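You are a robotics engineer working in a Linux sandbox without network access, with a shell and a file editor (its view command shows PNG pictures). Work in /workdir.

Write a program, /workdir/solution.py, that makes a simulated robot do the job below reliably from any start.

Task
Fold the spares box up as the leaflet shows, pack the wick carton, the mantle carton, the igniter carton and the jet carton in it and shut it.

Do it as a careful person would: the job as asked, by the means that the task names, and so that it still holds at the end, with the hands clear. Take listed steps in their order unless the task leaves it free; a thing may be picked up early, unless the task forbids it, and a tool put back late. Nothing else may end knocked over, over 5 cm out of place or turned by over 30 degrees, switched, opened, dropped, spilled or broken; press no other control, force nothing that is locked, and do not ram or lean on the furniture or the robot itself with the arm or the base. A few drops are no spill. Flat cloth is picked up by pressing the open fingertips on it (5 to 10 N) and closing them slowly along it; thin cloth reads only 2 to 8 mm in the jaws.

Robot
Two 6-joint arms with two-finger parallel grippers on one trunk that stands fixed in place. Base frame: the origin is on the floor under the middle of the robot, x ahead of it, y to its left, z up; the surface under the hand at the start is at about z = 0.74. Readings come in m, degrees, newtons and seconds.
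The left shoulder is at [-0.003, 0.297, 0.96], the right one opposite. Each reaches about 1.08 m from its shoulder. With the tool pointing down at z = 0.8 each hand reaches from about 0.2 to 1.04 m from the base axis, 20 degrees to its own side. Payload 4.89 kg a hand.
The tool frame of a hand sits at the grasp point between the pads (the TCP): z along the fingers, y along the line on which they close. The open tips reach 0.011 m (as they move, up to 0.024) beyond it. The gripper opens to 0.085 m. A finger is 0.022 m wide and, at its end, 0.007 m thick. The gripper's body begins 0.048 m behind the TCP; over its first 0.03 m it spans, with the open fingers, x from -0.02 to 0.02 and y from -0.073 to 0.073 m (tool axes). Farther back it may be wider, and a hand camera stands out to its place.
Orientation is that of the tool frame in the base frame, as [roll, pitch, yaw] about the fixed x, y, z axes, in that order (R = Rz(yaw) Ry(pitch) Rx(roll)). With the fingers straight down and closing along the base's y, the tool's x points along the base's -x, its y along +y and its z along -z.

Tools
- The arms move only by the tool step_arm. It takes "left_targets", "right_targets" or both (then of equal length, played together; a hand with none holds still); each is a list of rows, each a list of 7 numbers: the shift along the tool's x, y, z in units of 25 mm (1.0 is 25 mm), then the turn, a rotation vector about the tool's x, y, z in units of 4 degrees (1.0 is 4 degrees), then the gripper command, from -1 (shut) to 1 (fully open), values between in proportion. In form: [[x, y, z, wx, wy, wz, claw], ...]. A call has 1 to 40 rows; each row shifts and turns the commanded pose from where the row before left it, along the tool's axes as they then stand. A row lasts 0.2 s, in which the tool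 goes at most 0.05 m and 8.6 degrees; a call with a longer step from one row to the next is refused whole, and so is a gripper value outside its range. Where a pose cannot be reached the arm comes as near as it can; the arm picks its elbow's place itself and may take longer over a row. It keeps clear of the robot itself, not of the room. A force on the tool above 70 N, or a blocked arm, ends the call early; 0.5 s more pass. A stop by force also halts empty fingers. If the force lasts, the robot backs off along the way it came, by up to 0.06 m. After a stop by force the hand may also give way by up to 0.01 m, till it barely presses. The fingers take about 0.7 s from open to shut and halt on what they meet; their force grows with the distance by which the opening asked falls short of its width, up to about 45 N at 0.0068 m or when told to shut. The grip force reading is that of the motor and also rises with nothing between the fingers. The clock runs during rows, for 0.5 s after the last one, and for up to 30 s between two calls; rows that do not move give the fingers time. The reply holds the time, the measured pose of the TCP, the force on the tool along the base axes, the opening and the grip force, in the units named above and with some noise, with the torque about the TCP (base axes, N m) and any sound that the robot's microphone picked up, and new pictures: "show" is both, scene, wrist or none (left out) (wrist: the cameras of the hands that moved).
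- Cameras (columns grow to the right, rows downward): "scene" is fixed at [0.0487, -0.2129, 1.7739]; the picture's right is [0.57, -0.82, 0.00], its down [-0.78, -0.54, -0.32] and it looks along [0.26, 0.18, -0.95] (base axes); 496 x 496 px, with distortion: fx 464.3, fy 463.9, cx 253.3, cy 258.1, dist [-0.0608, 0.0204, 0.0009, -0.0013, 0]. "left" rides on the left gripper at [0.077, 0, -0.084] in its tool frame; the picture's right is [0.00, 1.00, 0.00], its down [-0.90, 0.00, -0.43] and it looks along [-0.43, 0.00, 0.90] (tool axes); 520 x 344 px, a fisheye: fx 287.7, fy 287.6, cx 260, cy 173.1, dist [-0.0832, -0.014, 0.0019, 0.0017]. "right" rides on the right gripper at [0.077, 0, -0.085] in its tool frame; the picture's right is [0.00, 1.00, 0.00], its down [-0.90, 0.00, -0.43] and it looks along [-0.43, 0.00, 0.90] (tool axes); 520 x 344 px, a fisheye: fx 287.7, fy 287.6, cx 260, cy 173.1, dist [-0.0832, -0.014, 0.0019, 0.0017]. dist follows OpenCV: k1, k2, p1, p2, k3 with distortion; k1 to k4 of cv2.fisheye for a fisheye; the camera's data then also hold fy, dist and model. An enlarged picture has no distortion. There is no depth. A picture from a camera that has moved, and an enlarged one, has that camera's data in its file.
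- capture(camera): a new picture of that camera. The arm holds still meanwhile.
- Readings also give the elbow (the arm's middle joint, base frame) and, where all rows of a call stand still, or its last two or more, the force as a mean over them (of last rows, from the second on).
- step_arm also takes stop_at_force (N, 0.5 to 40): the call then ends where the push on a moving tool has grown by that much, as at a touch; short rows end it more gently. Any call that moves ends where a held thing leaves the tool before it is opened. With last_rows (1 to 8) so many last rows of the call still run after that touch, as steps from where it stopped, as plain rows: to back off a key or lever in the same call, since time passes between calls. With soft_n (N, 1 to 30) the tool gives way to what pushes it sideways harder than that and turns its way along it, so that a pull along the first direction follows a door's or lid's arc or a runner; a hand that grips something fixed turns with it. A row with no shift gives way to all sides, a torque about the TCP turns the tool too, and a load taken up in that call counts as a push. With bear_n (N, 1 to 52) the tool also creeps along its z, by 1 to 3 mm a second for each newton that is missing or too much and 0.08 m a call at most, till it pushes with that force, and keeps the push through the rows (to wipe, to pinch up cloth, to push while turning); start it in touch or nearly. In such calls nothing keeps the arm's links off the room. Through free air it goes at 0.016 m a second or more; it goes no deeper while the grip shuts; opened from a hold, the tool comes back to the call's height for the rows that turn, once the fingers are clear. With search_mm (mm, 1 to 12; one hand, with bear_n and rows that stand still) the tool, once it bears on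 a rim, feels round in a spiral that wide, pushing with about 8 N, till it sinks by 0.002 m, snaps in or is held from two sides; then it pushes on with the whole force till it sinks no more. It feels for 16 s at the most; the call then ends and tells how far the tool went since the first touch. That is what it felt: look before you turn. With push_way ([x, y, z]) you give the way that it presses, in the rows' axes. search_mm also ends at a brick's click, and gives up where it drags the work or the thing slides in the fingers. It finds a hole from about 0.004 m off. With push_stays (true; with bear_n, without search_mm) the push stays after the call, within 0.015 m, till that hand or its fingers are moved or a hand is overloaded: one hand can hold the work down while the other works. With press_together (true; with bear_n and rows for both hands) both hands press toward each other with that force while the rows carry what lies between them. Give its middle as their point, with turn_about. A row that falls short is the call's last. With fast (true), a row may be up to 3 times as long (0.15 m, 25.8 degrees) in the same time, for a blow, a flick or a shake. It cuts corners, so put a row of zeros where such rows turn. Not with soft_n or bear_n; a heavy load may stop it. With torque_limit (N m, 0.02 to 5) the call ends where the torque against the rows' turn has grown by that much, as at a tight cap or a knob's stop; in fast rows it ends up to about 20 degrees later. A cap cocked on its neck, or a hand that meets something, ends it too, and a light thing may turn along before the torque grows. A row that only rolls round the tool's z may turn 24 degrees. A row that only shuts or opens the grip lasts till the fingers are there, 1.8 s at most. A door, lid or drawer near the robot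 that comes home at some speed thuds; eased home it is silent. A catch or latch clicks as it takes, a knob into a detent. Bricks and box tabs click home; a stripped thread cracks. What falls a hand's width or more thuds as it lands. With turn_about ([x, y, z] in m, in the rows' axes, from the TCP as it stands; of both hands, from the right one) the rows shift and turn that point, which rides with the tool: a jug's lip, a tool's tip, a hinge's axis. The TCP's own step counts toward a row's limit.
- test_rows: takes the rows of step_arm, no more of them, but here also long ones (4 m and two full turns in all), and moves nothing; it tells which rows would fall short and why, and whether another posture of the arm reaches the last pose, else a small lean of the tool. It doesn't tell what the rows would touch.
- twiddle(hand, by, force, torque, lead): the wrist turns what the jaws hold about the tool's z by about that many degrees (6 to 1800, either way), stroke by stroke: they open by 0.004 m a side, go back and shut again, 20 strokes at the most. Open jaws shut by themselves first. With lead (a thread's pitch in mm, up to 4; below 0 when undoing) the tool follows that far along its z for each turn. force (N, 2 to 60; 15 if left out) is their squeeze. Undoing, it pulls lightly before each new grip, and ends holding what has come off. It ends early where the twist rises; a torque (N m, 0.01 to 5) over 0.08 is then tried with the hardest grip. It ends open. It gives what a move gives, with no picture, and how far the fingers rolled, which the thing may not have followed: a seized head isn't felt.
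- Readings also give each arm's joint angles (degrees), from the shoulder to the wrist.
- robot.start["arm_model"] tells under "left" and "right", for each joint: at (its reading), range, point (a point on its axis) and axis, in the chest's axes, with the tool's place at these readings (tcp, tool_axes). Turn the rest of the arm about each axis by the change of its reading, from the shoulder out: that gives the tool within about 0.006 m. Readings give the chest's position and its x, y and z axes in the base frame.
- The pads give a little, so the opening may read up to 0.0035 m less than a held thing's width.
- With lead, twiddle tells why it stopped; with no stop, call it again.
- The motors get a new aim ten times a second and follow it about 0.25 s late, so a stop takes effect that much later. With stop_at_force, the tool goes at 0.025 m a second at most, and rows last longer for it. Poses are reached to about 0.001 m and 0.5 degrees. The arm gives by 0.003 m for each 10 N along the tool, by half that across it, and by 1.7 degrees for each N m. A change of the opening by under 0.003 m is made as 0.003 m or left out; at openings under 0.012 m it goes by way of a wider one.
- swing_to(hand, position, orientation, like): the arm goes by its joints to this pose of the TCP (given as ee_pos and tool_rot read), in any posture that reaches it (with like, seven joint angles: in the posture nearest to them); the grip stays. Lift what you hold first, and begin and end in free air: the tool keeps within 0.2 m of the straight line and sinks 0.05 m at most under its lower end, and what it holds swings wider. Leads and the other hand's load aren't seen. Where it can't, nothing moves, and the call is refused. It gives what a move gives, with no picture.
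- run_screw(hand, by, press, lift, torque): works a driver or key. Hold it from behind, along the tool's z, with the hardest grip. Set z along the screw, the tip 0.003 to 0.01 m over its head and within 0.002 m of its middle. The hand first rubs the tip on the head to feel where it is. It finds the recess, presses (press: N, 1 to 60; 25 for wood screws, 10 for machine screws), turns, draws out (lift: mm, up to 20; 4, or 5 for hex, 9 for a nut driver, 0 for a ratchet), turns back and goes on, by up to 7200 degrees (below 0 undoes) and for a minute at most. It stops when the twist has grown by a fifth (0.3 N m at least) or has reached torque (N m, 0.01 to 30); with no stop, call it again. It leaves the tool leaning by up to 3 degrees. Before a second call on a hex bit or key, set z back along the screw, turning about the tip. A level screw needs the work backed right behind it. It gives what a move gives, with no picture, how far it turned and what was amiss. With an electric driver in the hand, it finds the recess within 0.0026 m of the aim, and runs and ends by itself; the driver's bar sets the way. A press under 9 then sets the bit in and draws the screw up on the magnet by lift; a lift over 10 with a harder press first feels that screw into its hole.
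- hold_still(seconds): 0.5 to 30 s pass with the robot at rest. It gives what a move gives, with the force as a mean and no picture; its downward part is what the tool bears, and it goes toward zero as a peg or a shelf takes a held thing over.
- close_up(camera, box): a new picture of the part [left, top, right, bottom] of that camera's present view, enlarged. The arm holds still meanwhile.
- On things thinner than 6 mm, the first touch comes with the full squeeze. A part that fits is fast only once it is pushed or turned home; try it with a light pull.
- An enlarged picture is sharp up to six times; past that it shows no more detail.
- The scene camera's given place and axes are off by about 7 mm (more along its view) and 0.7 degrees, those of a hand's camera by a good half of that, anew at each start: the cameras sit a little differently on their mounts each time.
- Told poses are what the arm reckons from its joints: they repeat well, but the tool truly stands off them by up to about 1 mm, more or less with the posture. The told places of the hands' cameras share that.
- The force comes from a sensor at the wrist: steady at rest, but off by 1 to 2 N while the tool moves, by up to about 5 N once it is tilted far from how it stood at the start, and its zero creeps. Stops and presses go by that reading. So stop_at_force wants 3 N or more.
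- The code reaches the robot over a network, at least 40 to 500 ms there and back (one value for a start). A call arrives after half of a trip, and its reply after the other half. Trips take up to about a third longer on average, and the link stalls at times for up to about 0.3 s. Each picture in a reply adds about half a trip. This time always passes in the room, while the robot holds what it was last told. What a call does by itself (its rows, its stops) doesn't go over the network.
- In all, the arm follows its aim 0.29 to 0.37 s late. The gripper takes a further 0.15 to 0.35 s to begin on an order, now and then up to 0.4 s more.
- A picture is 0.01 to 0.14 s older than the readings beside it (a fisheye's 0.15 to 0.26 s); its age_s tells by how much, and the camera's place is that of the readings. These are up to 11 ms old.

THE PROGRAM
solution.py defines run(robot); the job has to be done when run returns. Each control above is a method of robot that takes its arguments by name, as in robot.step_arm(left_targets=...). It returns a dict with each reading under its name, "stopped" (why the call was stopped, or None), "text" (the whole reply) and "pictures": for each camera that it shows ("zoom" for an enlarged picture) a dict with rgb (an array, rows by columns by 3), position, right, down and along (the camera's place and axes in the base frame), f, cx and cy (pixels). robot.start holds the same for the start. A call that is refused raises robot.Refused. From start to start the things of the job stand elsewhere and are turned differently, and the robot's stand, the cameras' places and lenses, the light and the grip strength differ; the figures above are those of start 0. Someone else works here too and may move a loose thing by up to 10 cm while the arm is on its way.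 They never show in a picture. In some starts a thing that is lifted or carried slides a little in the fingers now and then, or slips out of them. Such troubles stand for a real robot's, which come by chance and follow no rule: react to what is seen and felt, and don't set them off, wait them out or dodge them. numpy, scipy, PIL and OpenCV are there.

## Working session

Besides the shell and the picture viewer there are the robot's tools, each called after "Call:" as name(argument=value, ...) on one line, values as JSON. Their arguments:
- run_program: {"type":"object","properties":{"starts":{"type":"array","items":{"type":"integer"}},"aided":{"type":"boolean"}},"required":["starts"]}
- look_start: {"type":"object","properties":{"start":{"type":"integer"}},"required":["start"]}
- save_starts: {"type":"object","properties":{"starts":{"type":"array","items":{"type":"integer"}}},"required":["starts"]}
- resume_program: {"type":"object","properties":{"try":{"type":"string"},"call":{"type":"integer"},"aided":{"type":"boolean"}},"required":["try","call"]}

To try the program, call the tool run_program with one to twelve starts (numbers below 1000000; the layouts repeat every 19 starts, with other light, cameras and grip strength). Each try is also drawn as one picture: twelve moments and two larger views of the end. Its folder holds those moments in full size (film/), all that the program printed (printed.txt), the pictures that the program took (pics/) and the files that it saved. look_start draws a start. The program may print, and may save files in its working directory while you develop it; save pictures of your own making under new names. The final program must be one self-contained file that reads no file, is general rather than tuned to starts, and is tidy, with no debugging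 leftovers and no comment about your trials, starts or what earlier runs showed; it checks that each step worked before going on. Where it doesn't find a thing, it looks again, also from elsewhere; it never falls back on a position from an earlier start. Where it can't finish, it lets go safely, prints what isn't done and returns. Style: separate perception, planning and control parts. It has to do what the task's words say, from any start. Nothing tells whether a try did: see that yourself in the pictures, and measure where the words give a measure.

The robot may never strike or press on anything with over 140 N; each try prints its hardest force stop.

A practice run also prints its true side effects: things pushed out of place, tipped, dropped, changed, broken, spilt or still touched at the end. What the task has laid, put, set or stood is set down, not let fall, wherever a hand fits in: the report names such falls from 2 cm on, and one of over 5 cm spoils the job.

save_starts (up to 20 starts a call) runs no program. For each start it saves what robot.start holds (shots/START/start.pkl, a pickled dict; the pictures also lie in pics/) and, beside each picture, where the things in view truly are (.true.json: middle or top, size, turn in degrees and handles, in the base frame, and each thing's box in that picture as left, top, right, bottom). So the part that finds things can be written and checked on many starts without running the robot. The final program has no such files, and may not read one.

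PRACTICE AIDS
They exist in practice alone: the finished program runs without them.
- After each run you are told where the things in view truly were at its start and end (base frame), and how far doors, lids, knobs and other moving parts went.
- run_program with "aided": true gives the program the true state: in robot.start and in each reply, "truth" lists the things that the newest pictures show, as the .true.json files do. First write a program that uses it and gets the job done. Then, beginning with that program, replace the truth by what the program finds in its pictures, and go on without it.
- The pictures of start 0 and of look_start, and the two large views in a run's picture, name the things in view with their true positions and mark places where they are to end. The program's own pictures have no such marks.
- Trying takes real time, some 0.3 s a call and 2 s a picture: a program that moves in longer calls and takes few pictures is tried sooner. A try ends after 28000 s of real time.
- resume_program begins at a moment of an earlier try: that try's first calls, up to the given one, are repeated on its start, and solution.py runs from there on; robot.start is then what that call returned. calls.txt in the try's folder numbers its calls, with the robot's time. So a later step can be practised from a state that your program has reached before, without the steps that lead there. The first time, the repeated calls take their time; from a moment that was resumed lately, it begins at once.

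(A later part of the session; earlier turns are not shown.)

```bash
cd /workdir; cat src/c_planning.py
```

```text
from a_geometry import *  # DEV


# ======================================================================================
# Planning, 1: the hands' paths for each step, in the box's frame
# ======================================================================================

PEAKS = {**dict.fromkeys(SIDES, 168), **dict.fromkeys(WINGS, 100), "flap": 178}


class Lever:
    """An open hand that levers a flat panel up by its free edge and bends it over.

    The sides of the fingertips push on the edge and carry it up by friction. The first finger lifts it a
    little; the second then takes over with its tip lower down, so that the edge lies on its flat side.
    """
    LEAD = 0.004

    def __init__(self, name, along, azimuth, gap, first_lift, push, length=None):
        panel = PANELS[name]
        self.out = heading(panel.way)
        self.hinge = panel.hinge * vec(1, 1, 0) + along * np.abs(heading(panel.way + 90))
        self.length = length or panel.length
        self.R, self.gap, self.first_lift, self.push = aim(azimuth), gap, first_lift, push
        self.face = -np.sign(self.R[:, 0] @ self.out) * PAD_HALF_WIDTH

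    def toe(self, finger, radius, height, lead, tilt):
        """Finger -1 (first) or 1 at `radius` from the crease; finger 1 is `lead` ahead and `tilt` lower."""
        half, across = self.gap / 2 + PAD_HALF_DEPTH, self.R[:, 1]
        R = (turn(np.cross(Z, across), np.degrees(tilt / 2 / half))
             @ turn(np.cross(self.out, across), np.degrees(lead / 2 / half)) @ self.R)
        point = self.hinge + radius * self.out + finger * half * across + height * Z
        return tip_at(point, R, self.gap, self.face, finger * half)

    def beside(self, radius, height):
        return self.toe(-1, radius, height, -self.LEAD, 0)

    def lift(self, radius, floor, until=48):
        """From pushing the edge with the tips at `radius` and `floor` to where friction is no longer needed."""
        tilt, short = self.first_lift + .001, self.length - radius

        def reach(height):
            return np.sqrt(self.length ** 2 - height ** 2) - short

        poses = [self.toe(-1, reach(h), h + floor, -self.LEAD, h) for h in np.linspace(0, tilt, 7)[1:]]
        poses += [self.toe(-1, reach(tilt), tilt + floor, lead, tilt) for lead in (-self.LEAD / 2, 0)]
        poses += [self.toe(1, reach(tilt) - .001, floor, lead, tilt) for lead in (self.LEAD / 2, self.LEAD, self.LEAD)]
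        for arc in np.arange(self.first_lift + .0015, self.length * np.radians(until), .0015) / self.length:
            poses.append(self.toe(1, self.length * np.cos(arc) - short - .001,
                                  self.length * np.sin(arc) - self.first_lift + floor, self.LEAD, tilt))
        return poses

    def bend(self, angle, radius=None, height=0.):
        """Both fingertips on the panel's outer face, the panel at `angle`, its crease at `height`."""
        radius = radius or self.length - .01
        point = (self.hinge + (radius * cos(angle) + CARD / 2 * sin(angle)) * self.out
                 + (height + CARD / 2 + radius * sin(angle) - CARD / 2 * cos(angle)) * Z)
        return tip_at(point, self.R, self.gap, self.face)

    def above(self):
        return self.beside(self.length + .008, .08)

    def key_poses(self, peak):
        start = self.length + .008
        return [self.above(), self.beside(start, 0), self.toe(1, .8 * self.length, .01, self.LEAD, self.first_lift),
                self.bend(peak), self.bend(60).shifted(.06 * Z)]


class Sweep:
    """Shut fingers that sweep an ear round the end of its raised side."""
    START, PEAK = -75, 142

    def __init__(self, name, azimuth):
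        self.sx, self.sy = np.sign(PANELS[name].hinge[:2])
        self.R = aim(azimuth)

    def at(self, angle, height=.015):
        along = vec(-self.sx * sin(angle), self.sy * cos(angle), 0)
        normal = vec(self.sx * cos(angle), self.sy * sin(angle), 0)
        x, y, _ = np.abs(normal @ self.R)
        bulk = max(PAD_HALF_WIDTH * x + PAD_HALF_DEPTH * y, .0075 * x + .013 * y)
        pivot = vec(self.sx * .094, self.sy * .0932, height)
        return tip_at(pivot + .032 * along + (CARD / 2 + bulk) * normal, self.R)

    def above(self):
        return self.at(self.START, .08)

    def key_poses(self):
        return [self.above()] + [self.at(angle) for angle in (self.START, 0, 70, self.PEAK)] + [self.at(70, .08)]


class RollOver(Lever):
    """A lever that goes on to roll the front wall over its ears and to pinch the inner wall home."""
    OUTER_FACE = PANELS["front wall"].hinge[1] - CARD / 2

    def __init__(self, azimuth):
        super().__init__("front wall", 0, 270, .03, .014, 9, length=.0868)
        self.across = aim(azimuth)

    def upright(self):
        return [tip_at(self.hinge + (CARD / 2 + self.length * cos(a)) * self.out + (self.length * sin(a) - .014) * Z,
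                       self.R, self.gap, self.face) for a in (62, 72, 82, 90)]

    def top_over(self):
        return [self.bend(90 + angle, .031, .0406) for angle in (10, 20, 30, 40, 50, 60, 74, 88)]

    def straddle(self, height, gap, middle):
        """The fingers on both sides of the front wall, their middle that far inside its outer face."""
        return tip_at(vec(0, self.OUTER_FACE + middle, height), self.across, gap)

    def inner_down(self):
        return [self.straddle(height, .033, .0127) for height in (.043, .036, .028, .02, .011)]

    def on_top(self, height):
        return self.straddle(height, 0, .0062)

    def key_poses(self):
        start = self.length + .008
        return [self.above(), self.beside(start, 0), self.upright()[-1], self.top_over()[-1],
                self.inner_down()[0], self.inner_down()[-1], self.on_top(.09)]


def pressing(x, y, R):
    """Shut fingers that lean out of the way and press the card down at (x, y) with their lowest edge."""
    low = -np.sign(np.round(R[2], 2))
    return tip_at(vec(x, y, CARD), R, 0, low[0] * PAD_HALF_WIDTH, low[1] * PAD_HALF_DEPTH)


def about_back_hinge(angle, y, z):
    return BACK_HINGE + turn(X, angle) @ vec(0, y, z)


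class Rock:
    """With the lid held flat, the tray is swung up about the back wall's crease, and later let down again."""
    PEAK = 91
    lid_press = pressing(0, .27, aim(270, 90, 45))
    lid_holds = (pressing(-.03, .17, aim(180, 300, 30)), pressing(-.008, .169, aim(270, 270, 15)),
                 pressing(-.055, .175, aim(135, 210, 20)))

    @staticmethod
    def swing(angle, squeeze=.003):
        return tip_at(about_back_hinge(-angle, -.1947 + squeeze, .012), aim(270), .04, -PAD_HALF_WIDTH)

    @staticmethod
    def on_lid(angle, clear=0.):
        return tip_at(about_back_hinge(angle, .17, CARD / 2 + clear), aim(270, 90, 30), x=-PAD_HALF_WIDTH)

    @staticmethod
    def on_bottom(angle):
        return tip_at(about_back_hinge(-angle, -.12, CARD / 2), aim(270), x=PAD_HALF_WIDTH)


class Shut:
    """The left hand carries the lid over by its far corner; then both hands squeeze the wings in.

    Angles are those of the lid against the table: 0 open flat, 180 shut.
    """
    GAP, LEAN = .072, 30
    RIDGE, ENTERED = 127, 147
    WIDE, TIGHT = .112, .083
    corner = aim(90, 0, LEAN)
    front_pinch = aim(180, 180, 15)

    @staticmethod
    def lid_point(angle, radius, depth):
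        return about_back_hinge(min(angle, 90), .0406, 0) + turn(X, angle) @ vec(0, radius, depth)

    @classmethod
    def pinch(cls, x=-.03, y=-.093, z=.027, gap=.03):
        return tip_at(vec(x, y, z), cls.front_pinch, gap)

    @classmethod
    def behind(cls, angle, radius):
        """The left hand's inner fingertip on the lid's outer face."""
        point = cls.lid_point(angle, radius, -CARD / 2) + (cls.WIDE - cls.GAP * cos(cls.LEAN)) * X
        return tip_at(point, cls.corner, cls.GAP, -PAD_HALF_WIDTH, -cls.GAP / 2)

    @classmethod
    def far_wing(cls, angle, x):
        return tip_at(cls.lid_point(angle, .158, .025) + x * X + cls.creep(angle), cls.corner, cls.GAP, 0, cls.GAP / 2)

    @classmethod
    def near_wing(cls, angle, x):
        return tip_at(cls.lid_point(angle, .15, .027) - x * X + cls.creep(angle), aim(180, 180, 6), 0, -PAD_HALF_WIDTH)

    @classmethod
    def creep(cls, angle):
        return -.003 * (angle - cls.RIDGE) / (cls.ENTERED - cls.RIDGE) * Y

    @classmethod
    def carry(cls, start):
        return ([cls.behind(angle, .1842).shifted(-.015 * Z) for angle in np.linspace(start, 90, 16)]
                + [cls.behind(angle, .169) for angle in np.linspace(90, 124, 10)])

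    @classmethod
    def let_go(cls):
        return [cls.pinch(-.036, -.093, .05, .02), cls.pinch(-.06, -.16, .07, .02), cls.pinch(-.14, -.16, .2, .02)]


SPOTS = {"igniter": (0, .056), "wick": (.005, .01), "mantle": (.033, -.042), "jet": (-.03, -.043)}


def carton_grasp(name, azimuth, height, gap, at=(0, 0)):
    """Fingers across a carton that lies along x; the hand's height is that at which they will hold it."""
    return tip_at(vec(*at, height), aim(azimuth), CARTONS[name][1]).opened(gap)


def side_pinch(side, azimuth, height, gap):
    return tip_at(vec(PANELS[side].hinge[0], 0, height), aim(azimuth), gap)


# ======================================================================================
# Planning, 2: the ways to do each step, and where the box has to lie for them
# ======================================================================================

class Way(NamedTuple):
    """One way to do a step: who works along which path, where the other hand presses, and poses to check."""
    hand: str
    path: object
    hold: Pose
    moments: list       # dicts of hand: stacked poses; a hand that is left out is parked


def held_way(hand, path, poses, hold):
    return Way(hand, path, hold, [{hand: stack(poses), OTHER[hand]: stack([hold])},
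                                  {OTHER[hand]: stack([hold, hold.shifted(.08 * Z)])}])


def bottom_holds(hand, distance, lean):
    s = 1 if hand == "left" else -1
    return [pressing(0, s * distance, aim(way + 180, way, lean)) for way in 180 - 90 * s + vec(0, -35, 35)]


def side_ways(name):
    for hand, along, distance in (("right", .01, .05), ("left", .01, .03)):
        for azimuth in (180, 0):
            lever = Lever(name, along, azimuth, .04, .006, 12.5)
            for hold in bottom_holds(OTHER[hand], distance, 45):
                yield held_way(hand, lever, lever.key_poses(160), hold)


def ear_ways(name):
    hand, distance, lean = ("right", .05, 45) if name in FRONT_EARS else ("left", .01, 35)
    for azimuth in (180, 90, 270):
        sweep = Sweep(name, azimuth)
        for hold in bottom_holds(OTHER[hand], distance, lean):
            yield held_way(hand, sweep, sweep.key_poses(), hold)


def front_ways():
    for hold in bottom_holds("left", .05, 45):
        roll = RollOver(180)
        yield held_way("right", roll, roll.key_poses(), hold)


def rocked_ways():
    """The tray is swung up, the wings and the flap are creased and the tray is let down, all at one place."""
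    swing = [Rock.swing(angle) for angle in (0, 45, Rock.PEAK)] + [Rock.swing(0, -.01).shifted(.08 * Z)]
    for hold, *azimuths in itertools.product(Rock.lid_holds, (180, 0), (180, 0)):
        levers = {name: Lever(name, .012, azimuth, .03, .005, 14) for name, azimuth in zip(WINGS, azimuths)}
        levers["flap"] = Lever("flap", 0, 90, .03, .005, 14)
        left = [Rock.on_lid(0, .08), Rock.on_lid(0), Rock.on_lid(0), Rock.on_lid(0), Rock.on_lid(35), Rock.on_lid(55)]
        right = [hold, hold, Rock.on_bottom(85), Rock.on_bottom(35), Rock.on_bottom(0), Rock.on_bottom(0)]
        moments = [{"left": stack(lever.key_poses(PEAKS[name])), "right": stack([hold])} for name, lever in levers.items()]
        moments += [{"left": stack([Rock.lid_press]), "right": stack(swing + [hold, hold.shifted(.15 * Z)])},
                    {"left": stack(left), "right": stack(right)}]
        yield Way("left", levers, hold, moments)


def pack_ways(name):
    for hand, azimuth in itertools.product(("right", "left"), (180, 0)):
        poses = [carton_grasp(name, azimuth, height, CARTONS[name][1], SPOTS[name]) for height in (.006, .1)]
        yield Way(hand, azimuth, None, [{hand: stack(poses)}])


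def shut_ways():
    carry, ridge = Shut.carry(25), Shut.far_wing(Shut.RIDGE, Shut.WIDE)
    pairs = [(pose, Shut.pinch()) for pose in (carry[0].shifted(vec(0, .03, .1)), carry[0], carry[8], carry[16], ridge)]
    pairs += [(ridge, pose) for pose in Shut.let_go() + [Shut.near_wing(Shut.RIDGE, .14).shifted(.04 * Z)]]
    pairs += [(Shut.far_wing(angle, Shut.TIGHT), Shut.near_wing(angle, Shut.TIGHT)) for angle in (Shut.RIDGE, Shut.ENTERED)]
    pairs += [(Shut.far_wing(Shut.ENTERED, Shut.WIDE), Shut.near_wing(Shut.ENTERED, .15).shifted(.05 * Z))]
    left, right = zip(*pairs)
    yield Way("left", Shut, None, [{"left": stack(left), "right": stack(right)},
                                   {"left": stack([Shut.behind(angle, .168) for angle in (160, 183)])}])


def slide_ways(sides):
    for hand, side, azimuth in itertools.product(("right", "left"), sides, (90, 270)):
        poses = [side_pinch(side, azimuth, height, .03) for height in (.01, .1)]
        yield Way(hand, (side, azimuth), None, [{hand: stack(poses)}])


WAYS = {**{name: list(side_ways(name)) for name in SIDES},
        **{name: list(ear_ways(name)) for name in FRONT_EARS + BACK_EARS},
        "front wall": list(front_ways()), "lid panels": list(rocked_ways()),
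        **{name: list(pack_ways(name)) for name in CARTONS}, "shut": list(shut_ways())}

PARKED = {"left": Pose(vec(.52, .5, 1.06), aim(180), 0.), "right": Pose(vec(.48, -.42, 1.06), aim(180), 0.)}


def own_room(arm, blocks):
    """How far an arm is from its joints' limits, from itself, from the robot's stand and from the blocks."""
    front = np.concatenate([arm.hand, arm.wrist], -2)
    stand = np.hypot(np.maximum(front[..., 0] - .15, 0), np.maximum(front[..., 2] - .7975, 0)) - front[..., 3]
    return np.minimum.reduce([arm.joint_room, stand.min(-1) - .015, gap_between(arm.wrist, arm.root) - .038,
                              gap_between(arm.hand, arm.root) - .027] + [block.gap_to(front) - .006 for block in blocks])


def room_between(a, b):
    return np.minimum.reduce([gap_between(a.links, b.spheres) - .025, gap_between(a.hand, b.links) - .025,
                              gap_between(a.hand, b.hand) * 2])


def placed(places, poses):
    """Poses given in the box's frame, for each of many places of the box."""
    R = Rotation.from_euler("z", places[:, 2:], degrees=True).as_matrix()
    origins = np.c_[places[:, :2], np.full(len(places), TABLE)]
    p = poses.p @ np.swapaxes(R, 1, 2) + origins[:, None]
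    return Pose(p, R[:, None] @ poses.R, np.broadcast_to(poses.gap, p.shape[:2]))


def way_room(way, places, blocks):
    """The least room that a way leaves, for each place (rows of x, y, yaw)."""
    room = np.full(len(places), np.inf)
    for moment in way.moments:
        open_ = np.flatnonzero(room > 0)
        if not len(open_):
            break
        arms = {hand: Arm(hand, placed(places[open_], poses)) for hand, poses in moment.items()}
        rooms = [own_room(arm, blocks).min(1) for arm in arms.values()]
        both = [arms.get(hand) or Arm(hand, PARKED[hand]) for hand in HANDS]
        room[open_] = np.minimum.reduce([room[open_], room_between(*both).min(1), *rooms])
    return room


ENOUGH_ROOM, AMPLE_ROOM = .008, .025


def step_room(step, places, blocks):
    """The room that the best way to do a step leaves, for each place."""
    best = np.full(len(places), -np.inf)
    for way in WAYS[step]:
        tight = np.flatnonzero(best < AMPLE_ROOM)
        if len(tight):
            best[tight] = np.maximum(best[tight], way_room(way, places[tight], blocks))
    return best


def best_way(ways, places, blocks, held=None):
    """The first way with ample room at all the places, else the roomiest; a hold in use is kept if it will do."""
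    rooms = np.array([way_room(way, np.array(places), blocks).min() for way in ways])
    keeps = np.array([held is not None and way.hold is not None and np.allclose(way.hold.R, held.R)
                      and np.allclose(way.hold.p, held.p) for way in ways])
    choice = np.argmax(np.minimum(rooms, AMPLE_ROOM) + keeps * (rooms > ENOUGH_ROOM))
    return ways[choice], rooms[choice]


def spheres_at(places, spheres):
    centres = placed(places, Pose(spheres[:, :3], np.eye(3)[None], 0.)).p
    return np.concatenate([centres, np.broadcast_to(spheres[:, 3:], centres.shape[:2] + (1,))], -1)


def slide_room(scene, places, handles):
    """The room for sliding the box straight to each place by one of its raised sides, and for it to lie there."""
    here, blocks, card = np.array([scene.box.place]), scene.blocks(), scene.box.spheres()

    def clearance(at):
        return np.min([block.gap_to(spheres_at(at, card)) for block in blocks], 0)

    corners = spheres_at(places, np.array([(x, y, 0, 0) for x in (-.09, .09) for y in (-.095, .32)]))
    room = np.minimum(clearance(places) - .006, corners[..., 0].min(1) - scene.table_edge + .01)
    least = min(clearance(here)[0] - .001, .006)
    for share in (.1, .25, .5, .75):
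        open_ = np.flatnonzero(room > 0)
        room[open_[clearance(here + share * (places[open_] - here)) < least]] = -1
    ways = [way for way in slide_ways(handles) if way_room(way, here, blocks)[0] > 0]
    best, open_ = np.full(len(places), -1.), np.flatnonzero(room > 0)
    for way in ways:
        open_ = open_[best[open_] < AMPLE_ROOM]
        best[open_] = np.maximum(best[open_], way_room(way, places[open_], blocks))
    return np.minimum(room, best)


def choose_place(scene, steps, handles):
    """A place near by to which the box can be slid and at which the steps have room; and that room."""
    here, blocks, random = np.array(scene.box.place), scene.blocks(), np.random.default_rng(0)
    places = np.array(list(itertools.product(np.arange(.29, .63, .03), np.arange(0, .43, .035), range(-60, 31, 10))))
    kept, kept_room = np.empty((0, 3)), np.empty(0)
    for spread in (1, .5, .25, 0):
        room = slide_room(scene, places, handles)
        places, room = places[room > 0], room[room > 0]
        for step in steps:
            open_ = np.flatnonzero(room > -.02)
            room[open_] = np.minimum(room[open_], step_room(step, places[open_], blocks))
        kept, kept_room = np.r_[kept, places], np.r_[kept_room, room]
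        if not len(kept):
            raise Trouble("the box cannot be slid anywhere")
        way_off = np.linalg.norm((kept - here) * vec(1, 1, .003), axis=1)
        order = np.argsort(.03 * way_off - np.minimum(kept_room, AMPLE_ROOM))[:6]
        kept, kept_room = kept[order], kept_room[order]
        places = np.repeat(kept, 20, 0) + random.normal(size=(20 * len(kept), 3)) * vec(.02, .02, 7) * spread
    return Place(*kept[0]), kept_room[0]


# ======================================================================================
# Planning, 3: moves through free air
# ======================================================================================

def to_coordinates(hand, pose):
    """A pose as place, lean and azimuth, the azimuth counted the way the last joint can turn."""
    axis = np.cross(-Z, pose.R[:, 2])
    lean = axis / max(np.linalg.norm(axis), 1e-9) * np.arccos(np.clip(-pose.R[2, 2], -1, 1))
    upright = Rotation.from_rotvec(-lean).as_matrix() @ pose.R
    arm = Arm(hand, pose)
    rough = arm.plane + 180 + arm.roll
    return vec(*pose.p, *np.degrees(lean[:2]), rough + wrap(np.degrees(np.arctan2(upright[1, 0], upright[0, 0])) - rough))


def from_coordinates(rows, gap):
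    lean = Rotation.from_rotvec(np.radians(np.c_[rows[:, 3:5], np.zeros(len(rows))]))
    R = (lean * Rotation.from_euler("z", rows[:, 5:], degrees=True)).as_matrix() @ np.diag([1., -1., -1.])
    return Pose(rows[:, :3], R, np.full(len(rows), gap))


def air_room(scene, hand, poses, other):
    """The room around a hand that moves freely, with the other hand at the pose `other`."""
    arm = Arm(hand, poses)
    front = np.concatenate([arm.hand, arm.wrist], -2)
    rooms = [own_room(arm, scene.blocks()), room_between(arm, Arm(OTHER[hand], other)),
             (front[..., 2] - front[..., 3]).min(-1) - TABLE - .03]
    if scene.box:
        rooms.append(gap_between(front, spheres_at(np.array([scene.box.place]), scene.box.spheres())[0]) - .025)
    return np.minimum.reduce(rooms)


def free_path(scene, hand, start, goal, other):
    """Poses that take a hand from start to goal clear of everything: the shortest way through a random roadmap."""
    ends = np.array([to_coordinates(hand, pose) for pose in (start, goal)])
    gap, weights, random = max(start.gap, goal.gap), vec(1, 1, 1, .002, .002, .001), np.random.default_rng(0)

    def room(rows):
        return air_room(scene, hand, from_coordinates(rows, gap), other)

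    def between(a, b):
        count = int(np.max(np.abs(b - a) / vec(.025, .025, .025, 5, 5, 7))) + 1
        return a + (b - a) * np.arange(1, count + 1)[:, None] / count

    least = min(ENOUGH_ROOM, room(ends).min() - .001)
    if room(between(*ends)).min() > least:
        route = ends
    else:
        nodes = ends[0] + (ends[1] - ends[0]) * random.choice([0, .5, 1], (400, 1))
        nodes[:, :3] += random.normal(size=(400, 3)) * random.choice([.04, .1, .2], (400, 1))
        nodes[::2, 3:5] = 0
        nodes[::4, 5] = 180
        nodes = np.r_[ends, nodes[(room(nodes) > ENOUGH_ROOM) & (nodes[:, 2] < 1.25)][:80]]
        costs = np.linalg.norm((nodes[:, None] - nodes) * weights, axis=-1) + .05
        queue, reached, route = [(0., 0., (0,))], set(), None
        while queue and route is None:
            _, cost, chain = heapq.heappop(queue)
            last = chain[-1]
            if last in reached or (last and room(between(nodes[chain[-2]], nodes[last])).min() <= least):
                continue
            reached.add(last)
            if last == 1:
                route = nodes[list(chain)]
            for node in set(range(len(nodes))) - reached:
                heapq.heappush(queue, (cost + costs[last, node] + costs[node, 1], cost + costs[last, node], chain + (node,)))
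        if route is None:
            raise Trouble(f"no free way for the {hand} hand")
    poses = from_coordinates(np.concatenate([between(a, b) for a, b in zip(route, route[1:])]), goal.gap)
    return [Pose(*parts) for parts in zip(*poses)]


CAMERA_MOUNT = vec(.077, 0, -.084)
CAMERA_AXES = np.array([[0, 1, 0], [-.903, 0, -.43], [-.43, 0, .903]])
SIGHT_LINE = vec(-sin(15), 0, cos(15))


def viewpoint(target, azimuth, distance, tilt=15, gap=FULL_GAP):
    """A pose from which the hand's camera sees `target` clear of the fingers, looking down at `tilt`."""
    R = aim(azimuth, azimuth, tilt - 15)
    return Pose(target - R @ (distance * SIGHT_LINE + CAMERA_MOUNT), R, gap)


def hidden_by(spheres, eye, points):
    """Which of the points lie behind one of the spheres, seen from `eye`."""
    rays = points - eye
    lengths = np.linalg.norm(rays, axis=-1, keepdims=True)
    centres = spheres[:, :3] - eye
    along = np.clip(rays / lengths @ centres.T, 0, lengths)
    squares = np.sum(centres ** 2, -1) - 2 * along * (rays / lengths @ centres.T) + along ** 2
    return (squares < spheres[:, 3] ** 2).any(-1)


def ranked_viewpoints(scene, hand, other, points, yaw, distance=.33):
    """Free poses from which a hand's camera sees the points, those that see the most first."""
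    middle, blockers = (points.min(0) + points.max(0)) / 2, Arm(OTHER[hand], other).spheres
    poses = [viewpoint(middle + shift * heading(yaw + 90), yaw + azimuth, distance + more, tilt)
             for more in (0, .07) for tilt in (8, 25) for azimuth in (180, 215, 145, 270, 90) for shift in (0, -.08, .08)]
    scores = []
    for pose in poses:
        eye = pose.p + pose.R @ CAMERA_MOUNT
        x, y, z = CAMERA_AXES @ ((points - eye) @ pose.R).T
        seen = (np.abs(x) < z) & (y > -.6 * z) & (y < .22 * z) & ~hidden_by(blockers, eye, points)
        scores.append(seen.mean())
    scores = np.array(scores) - np.linspace(0, .15, len(poses))
    free = air_room(scene, hand, stack(poses), other) > ENOUGH_ROOM
    return [poses[i] for i in np.argsort(-scores) if free[i]]
```

```bash
cd /workdir; cat src/d_control.py src/e_job.py
```

```text
from c_planning import *  # DEV


# ======================================================================================
# Control: rows for the arms, and moves that go by the felt force
# ======================================================================================

class Hands:
    """Drives both hands through poses in the base frame and keeps track of what they were told."""
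    ROWS_A_CALL = 40
    TURN_A_ROW = 7.5

    def __init__(self, robot):
        self.robot = robot
        self.reply = robot.hold_still(seconds=.5)
        self.aims = {hand: self.pose(hand) for hand in HANDS}
        self.holds = {}     # for a hand that presses the card down: the aim that gives its force
        self.sounds = ""

    def pose(self, hand):
        R = Rotation.from_euler("xyz", self.reply[hand + "_tool_rot"], degrees=True).as_matrix()
        return Pose(np.array(self.reply[hand + "_ee_pos"]), R, min(self.reply[hand + "_finger_gap"], FULL_GAP))

    def force(self, hand):
        return np.array(self.reply[hand + "_contact_force"])

    def settle(self, hand):
        """Takes the measured pose for the told one. In free air this cancels the arm's small standing error."""
        self.aims[hand] = self.pose(hand).opened(self.aims[hand].gap)

    def wait(self, seconds):
        self.reply = self.robot.hold_still(seconds=seconds)

    def picture(self, camera):
        return self.robot.capture(camera=camera)["pictures"][camera]

    def rows(self, paths, step):
        """Rows through the paths' poses, and for each row the number of the pose that it heads for."""
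        rows, heads_for, now = {hand: [] for hand in paths}, [], dict(self.aims)
        for i, goals in enumerate(zip(*paths.values())):
            legs = {hand: (goal.p - now[hand].p, Rotation.from_matrix(now[hand].R.T @ goal.R).as_rotvec())
                    for hand, goal in zip(paths, goals)}
            count = max(max(int(np.linalg.norm(shift) / step - 1e-6), int(np.degrees(np.linalg.norm(spin)) / self.TURN_A_ROW))
                        for shift, spin in legs.values()) + 1
            for (hand, (shift, spin)), goal in zip(legs.items(), goals):
                for j in range(count):
                    R = now[hand].R @ Rotation.from_rotvec(spin * j / count).as_matrix()
                    row = [*(shift @ R / count / .025), *(np.degrees(spin) / count / 4), 2 * goal.gap / FULL_GAP - 1]
                    rows[hand].append([float(value) for value in row])
                now[hand] = goal
            heads_for += [i] * count
        return rows, heads_for

    def move(self, step=.03, rest=2, guard=None, **paths):
        """Goes through the poses given for each hand. With `guard` it stops at that force and returns True."""
        for _ in range(8):
            rows, heads_for = self.rows({hand: path + path[-1:] * rest for hand, path in paths.items()}, step)
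            for first in range(0, len(heads_for), self.ROWS_A_CALL):
                part = {hand + "_targets": rows[hand][first:first + self.ROWS_A_CALL] for hand in rows}
                self.reply = self.robot.step_arm(**part, **({"stop_at_force": guard} if guard else {}))
                self.sounds += "".join(re.findall(r"heard:.*", self.reply["text"]))
                stop, short = self.reply["stopped"], "out of reach" in self.reply["text"]
                if stop or short:
                    break
            self.aims.update({hand: path[-1] for hand, path in paths.items()})
            if not stop and not short:
                return False
            self.after_stop(HANDS if stop else paths, moving=paths)
            if short:
                raise Trouble("an arm fell short of its pose")
            if "held thing left" not in stop:
                if guard:
                    return True
                raise Trouble(stop)
            # Card that slides off an open finger is taken for a lost hold: go on from there.
            row = re.search(r"row (\d+)", stop)
            done = heads_for[min(first + int(row.group(1)), len(heads_for)) - 1] if row else 0
            paths = {hand: path[min(done, len(path) - 1):] for hand, path in paths.items()}
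        raise Trouble("the move was stopped again and again")

    def after_stop(self, halted, moving):
        """A stop resets the arms' aims to where they stand, so a hand that held the card must press anew."""
        for hand in halted:
            self.settle(hand)
        for hand in set(halted) & set(self.holds) - set(moving):
            self.move(step=.004, **{hand: [self.holds[hand]]})

    def grip(self, hand, gap):
        """Sets the opening and returns what it then measures."""
        self.move(rest=4, **{hand: [self.aims[hand].opened(gap)]})
        return self.reply[hand + "_finger_gap"]

    def approach(self, hand, *poses):
        """Goes carefully to a pose close to something, where no touch is expected."""
        if self.move(guard=7, **{hand: list(poses)}):
            raise Trouble(f"the {hand} hand met something on its way")
        self.settle(hand)

    def press(self, hand, pose, force):
        """Presses down with that force at the pose, without pushing sideways, and keeps on pressing."""
        self.move(**{hand: [pose.shifted(.05 * Z)]}, rest=0)
        self.approach(hand, pose.shifted(.006 * Z))
        zero, depth = self.force(hand), .003
        for _ in range(5):
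            self.move(step=.003, rest=3, **{hand: [pose.shifted(-depth * Z)]})
            felt = self.force(hand) - zero
            if felt[2] > force - 3:
                self.holds[hand] = self.aims[hand].shifted(felt * vec(1, 1, 0) / 4500)
                self.move(**{hand: [self.holds[hand]]})
                return
            depth += min((force - felt[2]) / max(felt[2] / depth, 2000), .008)
        raise Trouble(f"the {hand} hand found nothing to press on")

    def lift_off(self, hand, height):
        """Takes the load off a hand and raises it straight up by that much."""
        self.holds.pop(hand, None)
        here = self.pose(hand).opened(self.aims[hand].gap)
        self.move(**{hand: [here.shifted(.001 * Z), here.shifted(.006 * Z), here.shifted(height * Z)]})
        self.settle(hand)

    def lever_up(self, hand, lever, place, until=48):
        """Levers a flat panel up. Returns the box's place, corrected by where the edge was felt."""
        out, radius = place.axes @ lever.out, lever.length + .006

        def go(*poses, step=.004):
            self.move(step=step, **{hand: [place.pose(pose) for pose in poses]})
            return self.force(hand) - zero

        self.move(**{hand: [place.pose(lever.beside(radius, .03))]}, rest=0)
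        self.approach(hand, place.pose(lever.beside(radius, .003)))
        zero = self.force(hand)
        felt = go(lever.beside(radius, -.0015))[2]
        floor = -.0015 + (felt - 1.5) / 2000 if felt > 1 else 0.
        radius = lever.length - .003
        for _ in range(8):
            felt = go(lever.beside(radius, floor)) @ (out - .4 * Z)
            if felt > lever.push - 1.5:
                break
            radius -= np.clip((lever.push - felt) / 2400, .0005, .003)
        else:
            raise Trouble("the panel's edge was not felt")
        offset = (self.pose(hand).p - place.pose(lever.beside(lever.length, floor)).p) @ out
        if go(*lever.lift(radius, floor, until), step=.03) @ out < 1.5:
            raise Trouble("the panel's edge slipped off the finger")
        return place.shifted(offset * lever.out)
from d_control import *  # DEV
from b_perception import *  # DEV


# ======================================================================================
# The job
# ======================================================================================

class Job:
    TRIES = 3

    def __init__(self, robot):
        self.hands = Hands(robot)
        self.scene = Scene()
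        self.eyes = Eyes()
        self.held = None    # the pose, in the box's frame, of the hand that holds the card down

    # ---------------------------------------------------------------- getting about

    @property
    def box(self):
        return self.scene.box

    def go(self, hand, poses, **options):
        """Moves a hand through poses given in the box's frame."""
        return self.hands.move(**{hand: [self.box.place.pose(pose) for pose in poses]}, **options)

    def go_both(self, left, right, **options):
        place = self.box.place
        self.hands.move(left=[place.pose(pose) for pose in left], right=[place.pose(pose) for pose in right], **options)

    def travel(self, hand, goal):
        """Moves a hand through free air; the other hand makes way if it has to and may."""
        hands, other = self.hands, OTHER[hand]
        if other not in hands.holds and room_between(Arm(hand, goal), Arm(other, hands.pose(other))) < ENOUGH_ROOM:
            self.park(other)
        hands.move(step=.045, **{hand: free_path(self.scene, hand, hands.aims[hand], goal, hands.pose(other))})
        hands.settle(hand)

    def park(self, hand):
        hands = self.hands
        if np.linalg.norm(hands.aims[hand].p - PARKED[hand].p) > .01:
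            self.rise(hand)
            path = free_path(self.scene, hand, hands.aims[hand], PARKED[hand], hands.pose(OTHER[hand]))
            hands.move(step=.045, **{hand: path})
            hands.settle(hand)

    def rise(self, hand):
        """Takes a hand straight up out of the work, if it is in it."""
        here, other = self.hands.pose(hand), OTHER[hand]
        height = TABLE + .1 - here.p[2]
        if height > .01:
            room = room_between(Arm(hand, here.shifted(height * Z)), Arm(other, self.hands.pose(other)))
            if room < ENOUGH_ROOM and self.hands.pose(other).p[2] > TABLE + .09:
                self.park(other)
            self.hands.lift_off(hand, height)

    def hold(self, hand, pose, force):
        """Has a hand press the card down at a pose in the box's frame."""
        if hand in self.hands.holds and np.allclose(pose.p, self.held.p) and np.allclose(pose.R, self.held.R):
            return
        self.rise(hand)
        self.travel(hand, self.box.place.pose(pose.shifted(.08 * Z)))
        self.hands.press(hand, self.box.place.pose(pose), force)
        self.held = pose

    def let_go(self):
        for hand in list(self.hands.holds):
            self.rise(hand)
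        self.held = None

    # ---------------------------------------------------------------- looking

    def view(self, hand, pose):
        self.travel(hand, pose)
        return self.eyes.view(hand, self.hands.picture(hand), {h: self.hands.pose(h) for h in HANDS})

    def look(self, hand, *panels):
        """Finds the box's place, and the angles of these panels, with a hand's camera."""
        other = OTHER[hand]
        self.rise(hand)
        if other not in self.hands.holds:
            self.park(other)
        points = self.box.place.point(self.box.spheres()[::3, :3])
        poses = ranked_viewpoints(self.scene, hand, self.hands.pose(other), points, self.box.place.yaw)
        self.scene.box = self.eyes.fit_box(self.view(hand, poses[0]), self.box, panels)

    def survey(self):
        for hand in HANDS:
            self.hands.lift_off(hand, max(1.09 - self.hands.pose(hand).p[2], .01))
        self.park("left")
        views = [self.view("right", viewpoint(vec(x, y, TABLE), azimuth, .48, tilt))
                 for x, y, azimuth, tilt in ((.45, -.15, 180, 5), (.45, .1, 200, 5))]
        self.park("right")
        views += [self.view("left", viewpoint(vec(.45, .22, TABLE), 180, .48, 5))]
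        self.eyes.survey(self.scene, views)
        for hand in HANDS:
            self.park(OTHER[hand])
            middle, views = self.box.place.point(vec(0, .06, 0)), []
            for azimuth, distance, tilt in ((180, .34, 5), (115, .36, 25), (270, .36, 25), (200, .3, 35)):
                pose = viewpoint(middle, azimuth, distance, tilt)
                if air_room(self.scene, hand, pose, PARKED[OTHER[hand]]) > ENOUGH_ROOM:
                    views.append(self.view(hand, pose))
            self.scene.box = self.eyes.calibrate(views, self.box)

    # ---------------------------------------------------------------- making room

    def raised_sides(self):
        return [side for side in SIDES if abs(self.box.angles[side] - 90) < 20]

    def room_here(self, steps):
        return min(step_room(step, np.array([self.box.place]), self.scene.blocks())[0] for step in steps)

    def make_room(self, steps):
        """Slides the box, if the first of the steps needs it, to where all of them can be done."""
        for _ in range(3):
            if self.room_here(steps[:1]) > ENOUGH_ROOM or not self.raised_sides():
                break
            place, room = choose_place(self.scene, steps, self.raised_sides())
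            if room < ENOUGH_ROOM and len(steps) > 1:
                place, room = choose_place(self.scene, steps[:1], self.raised_sides())
            if room < self.room_here(steps[:1]) + .002:
                break
            self.slide(place)

    def slide(self, place):
        """Slides the box over the table by a raised side."""
        way, _ = best_way(list(slide_ways(self.raised_sides())), [self.box.place, place], self.scene.blocks())
        hand, (side, azimuth) = way.hand, way.path
        self.let_go()
        self.look(hand)
        self.travel(hand, self.box.place.pose(side_pinch(side, azimuth, .08, .04)))
        self.hands.approach(hand, self.box.place.pose(side_pinch(side, azimuth, .01, .04)))
        if not .0005 < self.hands.grip(hand, 0) < .008:
            raise Trouble("the side was not caught between the fingers")
        start, end = np.array(self.box.place), np.array(place)
        pinch = side_pinch(side, azimuth, .0105, 0)
        self.hands.move(step=.012, **{hand: [Place(*at).pose(pinch) for at in np.linspace(start, end, 15)]})
        self.scene.box = replace(self.box, place=place)
        self.hands.grip(hand, .03)
        self.look(hand)

    def prepare(self, step, force, later=()):
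        """Gets the box to lie right and be held for a step, and takes a last look. Returns the way to do it."""
        self.make_room([step, *later])
        way, room = best_way(WAYS[step], [self.box.place], self.scene.blocks(), self.held)
        if room < -.003:
            raise Trouble(f"no room to work on the {step}")
        if way.hand in self.hands.holds:
            self.park(way.hand)
        before = self.held
        self.hold(OTHER[way.hand], way.hold, force)
        if self.held is not before:
            self.look(way.hand)
        return way

    # ---------------------------------------------------------------- folding

    def crease(self, hand, lever, peak, dwell):
        """Levers a flat panel up and bends it past the angle at which it is to stay, as card springs back."""
        self.travel(hand, self.box.place.pose(lever.above()))
        self.scene.box = replace(self.box, place=self.hands.lever_up(hand, lever, self.box.place))
        self.go(hand, [lever.bend(angle) for angle in np.linspace(80, peak, 8)], step=.006)
        self.hands.wait(dwell)
        self.go(hand, [lever.bend(angle) for angle in np.linspace(peak, 58, 6)] + [lever.bend(58).shifted(.06 * Z)])

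    def fold_side(self, name, later):
        way = self.prepare(name, 40, later)
        self.crease(way.hand, way.path, PEAKS[name], 6)
        ears = {name.replace("side", end): -35 for end in ("front ear", "back ear")}
        self.scene.box = self.box.bent({name: 90, **ears})
        self.look(way.hand, name, *ears)

    def fold_ear(self, name, later):
        way = self.prepare(name, 40 if name in FRONT_EARS else 20, later)
        hand, sweep = way.hand, way.path
        self.travel(hand, self.box.place.pose(sweep.above()))
        self.hands.approach(hand, self.box.place.pose(sweep.at(sweep.START)))
        self.go(hand, [sweep.at(angle) for angle in np.linspace(sweep.START + 10, sweep.PEAK, 20)])
        self.hands.wait(4)
        self.go(hand, [sweep.at(angle) for angle in np.linspace(sweep.PEAK, 70, 6)] + [sweep.at(70, .08)])
        self.scene.box = self.box.bent({name: 84})
        self.look(hand, name, name.replace("front ear", "side").replace("back ear", "side"))

    def fold_front(self):
        way = self.prepare("front wall", 40)
        hand, roll = way.hand, way.path
        self.travel(hand, self.box.place.pose(roll.above()))
        self.scene.box = replace(self.box, place=self.hands.lever_up(hand, roll, self.box.place, until=50))
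        self.go(hand, roll.upright() + roll.top_over(), step=.004)
        self.go(hand, roll.inner_down()[:1])
        self.go(hand, roll.inner_down()[1:], step=.004)
        self.go(hand, [roll.straddle(.009, .024, .0115)], step=.002, rest=5)
        for height, middle in ((.011, .0092), (.013, .0072), (.015, .0052), (.017, .0047)):
            self.go(hand, [roll.straddle(height, 0, middle)], step=.002, rest=1)
            if self.hands.pose(hand).gap < .012:
                break
        self.go(hand, [roll.straddle(.011, 0, .005)], step=.002)
        self.hands.grip(hand, .03)
        self.hands.lift_off(hand, .06)
        self.hands.grip(hand, 0)
        self.hands.sounds = ""
        self.go(hand, [roll.on_top(.055)])
        self.go(hand, [roll.on_top(.03)], guard=24)
        self.scene.box = self.box.bent(dict.fromkeys(("front wall", "wall top", "inner wall") + FRONT_EARS + SIDES, 90))
        self.look(hand, "front wall")

    def fold_lid_panels(self):
        self.let_go()
        self.make_room(["lid panels"])
        way, room = best_way(WAYS["lid panels"], [self.box.place], self.scene.blocks())
        self.park("right")
        self.hold("left", Rock.lid_press, 25)
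        self.look("right")
        self.travel("right", self.box.place.pose(Rock.swing(0, -.012).shifted(.08 * Z)))
        self.hands.approach("right", self.box.place.pose(Rock.swing(0, -.012)))
        self.go("right", [Rock.swing(0)], step=.004)
        self.go("right", [Rock.swing(angle) for angle in np.linspace(2, Rock.PEAK, 30)], step=.008)
        self.hands.wait(6)
        self.go("right", [Rock.swing(angle) for angle in range(85, 25, -5)] + [Rock.swing(30, -.04)], step=.008)
        self.scene.box = replace(self.box, rocked=True).bent({"back wall": 35})
        self.look("right", "back wall")
        self.hold("right", way.hold, 38)
        self.look("left")
        for name, lever in way.path.items():
            self.crease("left", lever, PEAKS[name], 6 if name == "flap" else 1)
            self.scene.box = self.box.bent({name: 100 if name == "flap" else 50})
            self.look("left", name)
        self.travel("left", self.box.place.pose(Rock.on_lid(0, .08)))
        self.go("left", [Rock.on_lid(0, -.001)], step=.015)
        self.hands.lift_off("right", .15)
        self.held = None
        angle = self.box.angles["back wall"]
        self.hands.holds["left"] = self.hands.aims["left"]
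        self.travel("right", self.box.place.pose(Rock.on_bottom(angle + 50)))
        self.go("right", [Rock.on_bottom(angle + 20), Rock.on_bottom(angle - 3)], step=.01)
        self.go_both([Rock.on_lid(a) for a in np.linspace(0, angle, 15)],
                     [Rock.on_bottom(a) for a in np.linspace(angle - 3, 0, 15)])
        self.go("left", [Rock.on_lid(a) for a in np.linspace(angle, angle + 20, 6)])
        self.scene.box = replace(self.box, rocked=False)
        self.hands.lift_off("left", .08)
        self.look("right", "back wall")

    # ---------------------------------------------------------------- packing and shutting

    def pack(self, name):
        width = CARTONS[name][1]
        self.park("left")
        carton = self.scene.cartons[name].place
        view = self.view("right", viewpoint(carton.origin, 180, .22))
        carton = self.eyes.find_carton(view, name)
        azimuth = 180 + wrap(carton.yaw, 180) - carton.yaw
        del self.scene.cartons[name]
        self.travel("right", carton.pose(carton_grasp(name, azimuth, .08, width + .02)))
        self.hands.approach("right", carton.pose(carton_grasp(name, azimuth, .0135, width + .02)))
        gap = width - SQUEEZE[name]
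        self.hands.grip("right", gap)
        self.hands.move(right=[carton.pose(carton_grasp(name, azimuth, .07, gap))])
        self.go("right", [carton_grasp(name, 180, .07, gap, SPOTS[name])])
        self.go("right", [carton_grasp(name, 180, .006, gap, SPOTS[name])], step=.015)
        self.hands.grip("right", width + .007)
        self.rise("right")

    def shut(self):
        self.make_room(["shut"])
        self.look("right", "back wall")
        hands, place = self.hands, self.box.place
        self.travel("right", place.pose(Shut.pinch(z=.1)))
        hands.approach("right", place.pose(Shut.pinch()))
        hands.grip("right", 0)
        hands.holds["right"] = hands.aims["right"]
        carry = Shut.carry(self.box.angles["back wall"] - 7)
        self.travel("left", place.pose(carry[0].shifted(vec(0, .04, .1))))
        self.go("left", [carry[0].shifted(.04 * Y), carry[0].shifted(.02 * Y)])
        self.go("left", carry, step=.01)
        self.go("left", [Shut.behind(Shut.RIDGE, .1827), Shut.far_wing(Shut.RIDGE, Shut.WIDE)], step=.004)
        hands.holds = {"left": hands.aims["left"]}
        self.scene.box = self.box.bent({"back wall": 90, "lid": Shut.RIDGE - 90})
        hands.grip("right", .02)
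        self.go("right", Shut.let_go())
        self.travel("right", place.pose(Shut.near_wing(Shut.RIDGE, .14).shifted(.04 * Z)))
        self.go("right", [Shut.near_wing(Shut.RIDGE, Shut.WIDE)], step=.01)
        hands.holds = {}
        for stations, step in (([(Shut.RIDGE, Shut.TIGHT)], .002), ([(Shut.ENTERED, Shut.TIGHT)], .004),
                               ([(Shut.ENTERED, Shut.WIDE)], .004)):
            self.go_both([Shut.far_wing(*s) for s in stations], [Shut.near_wing(*s) for s in stations], step=step)
        self.scene.box = self.box.bent({"lid": Shut.ENTERED - 90, **dict.fromkeys(WINGS, 90)})
        self.go("right", [Shut.near_wing(Shut.ENTERED, .15).shifted(.05 * Z)])
        self.park("right")
        self.go("left", [Shut.behind(angle, .168) for angle in range(152, 190, 4)], guard=12)
        hands.wait(3)
        self.scene.box = self.box.bent({"lid": 90})
        self.hands.lift_off("left", .08)
        self.look("right", "lid")

    def steps(self):
        """The steps in the leaflet's order, each with its name."""
        yield "find the things", self.survey
        first, second = sorted(SIDES, key=lambda side: -self.room_here([side]))
        tray = [first, second, *BACK_EARS, *FRONT_EARS, "front wall"]
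        for i, name in enumerate(tray[:-1]):
            fold = self.fold_side if name in SIDES else self.fold_ear
            yield f"fold the {name}", lambda: fold(name, tray[i + 1:])
        yield "fold the front wall", self.fold_front
        yield "fold the back wall, the wings and the flap", self.fold_lid_panels
        for name in CARTONS:
            yield f"pack the {name} carton", lambda: self.pack(name)
        yield "shut the lid", self.shut
        for hand in HANDS:
            self.park(hand)


SQUEEZE = {"igniter": .003, "wick": .0045, "mantle": .006, "jet": .02}


def run(robot):
    job = Job(robot)
    for name, step in job.steps():
        step()
```

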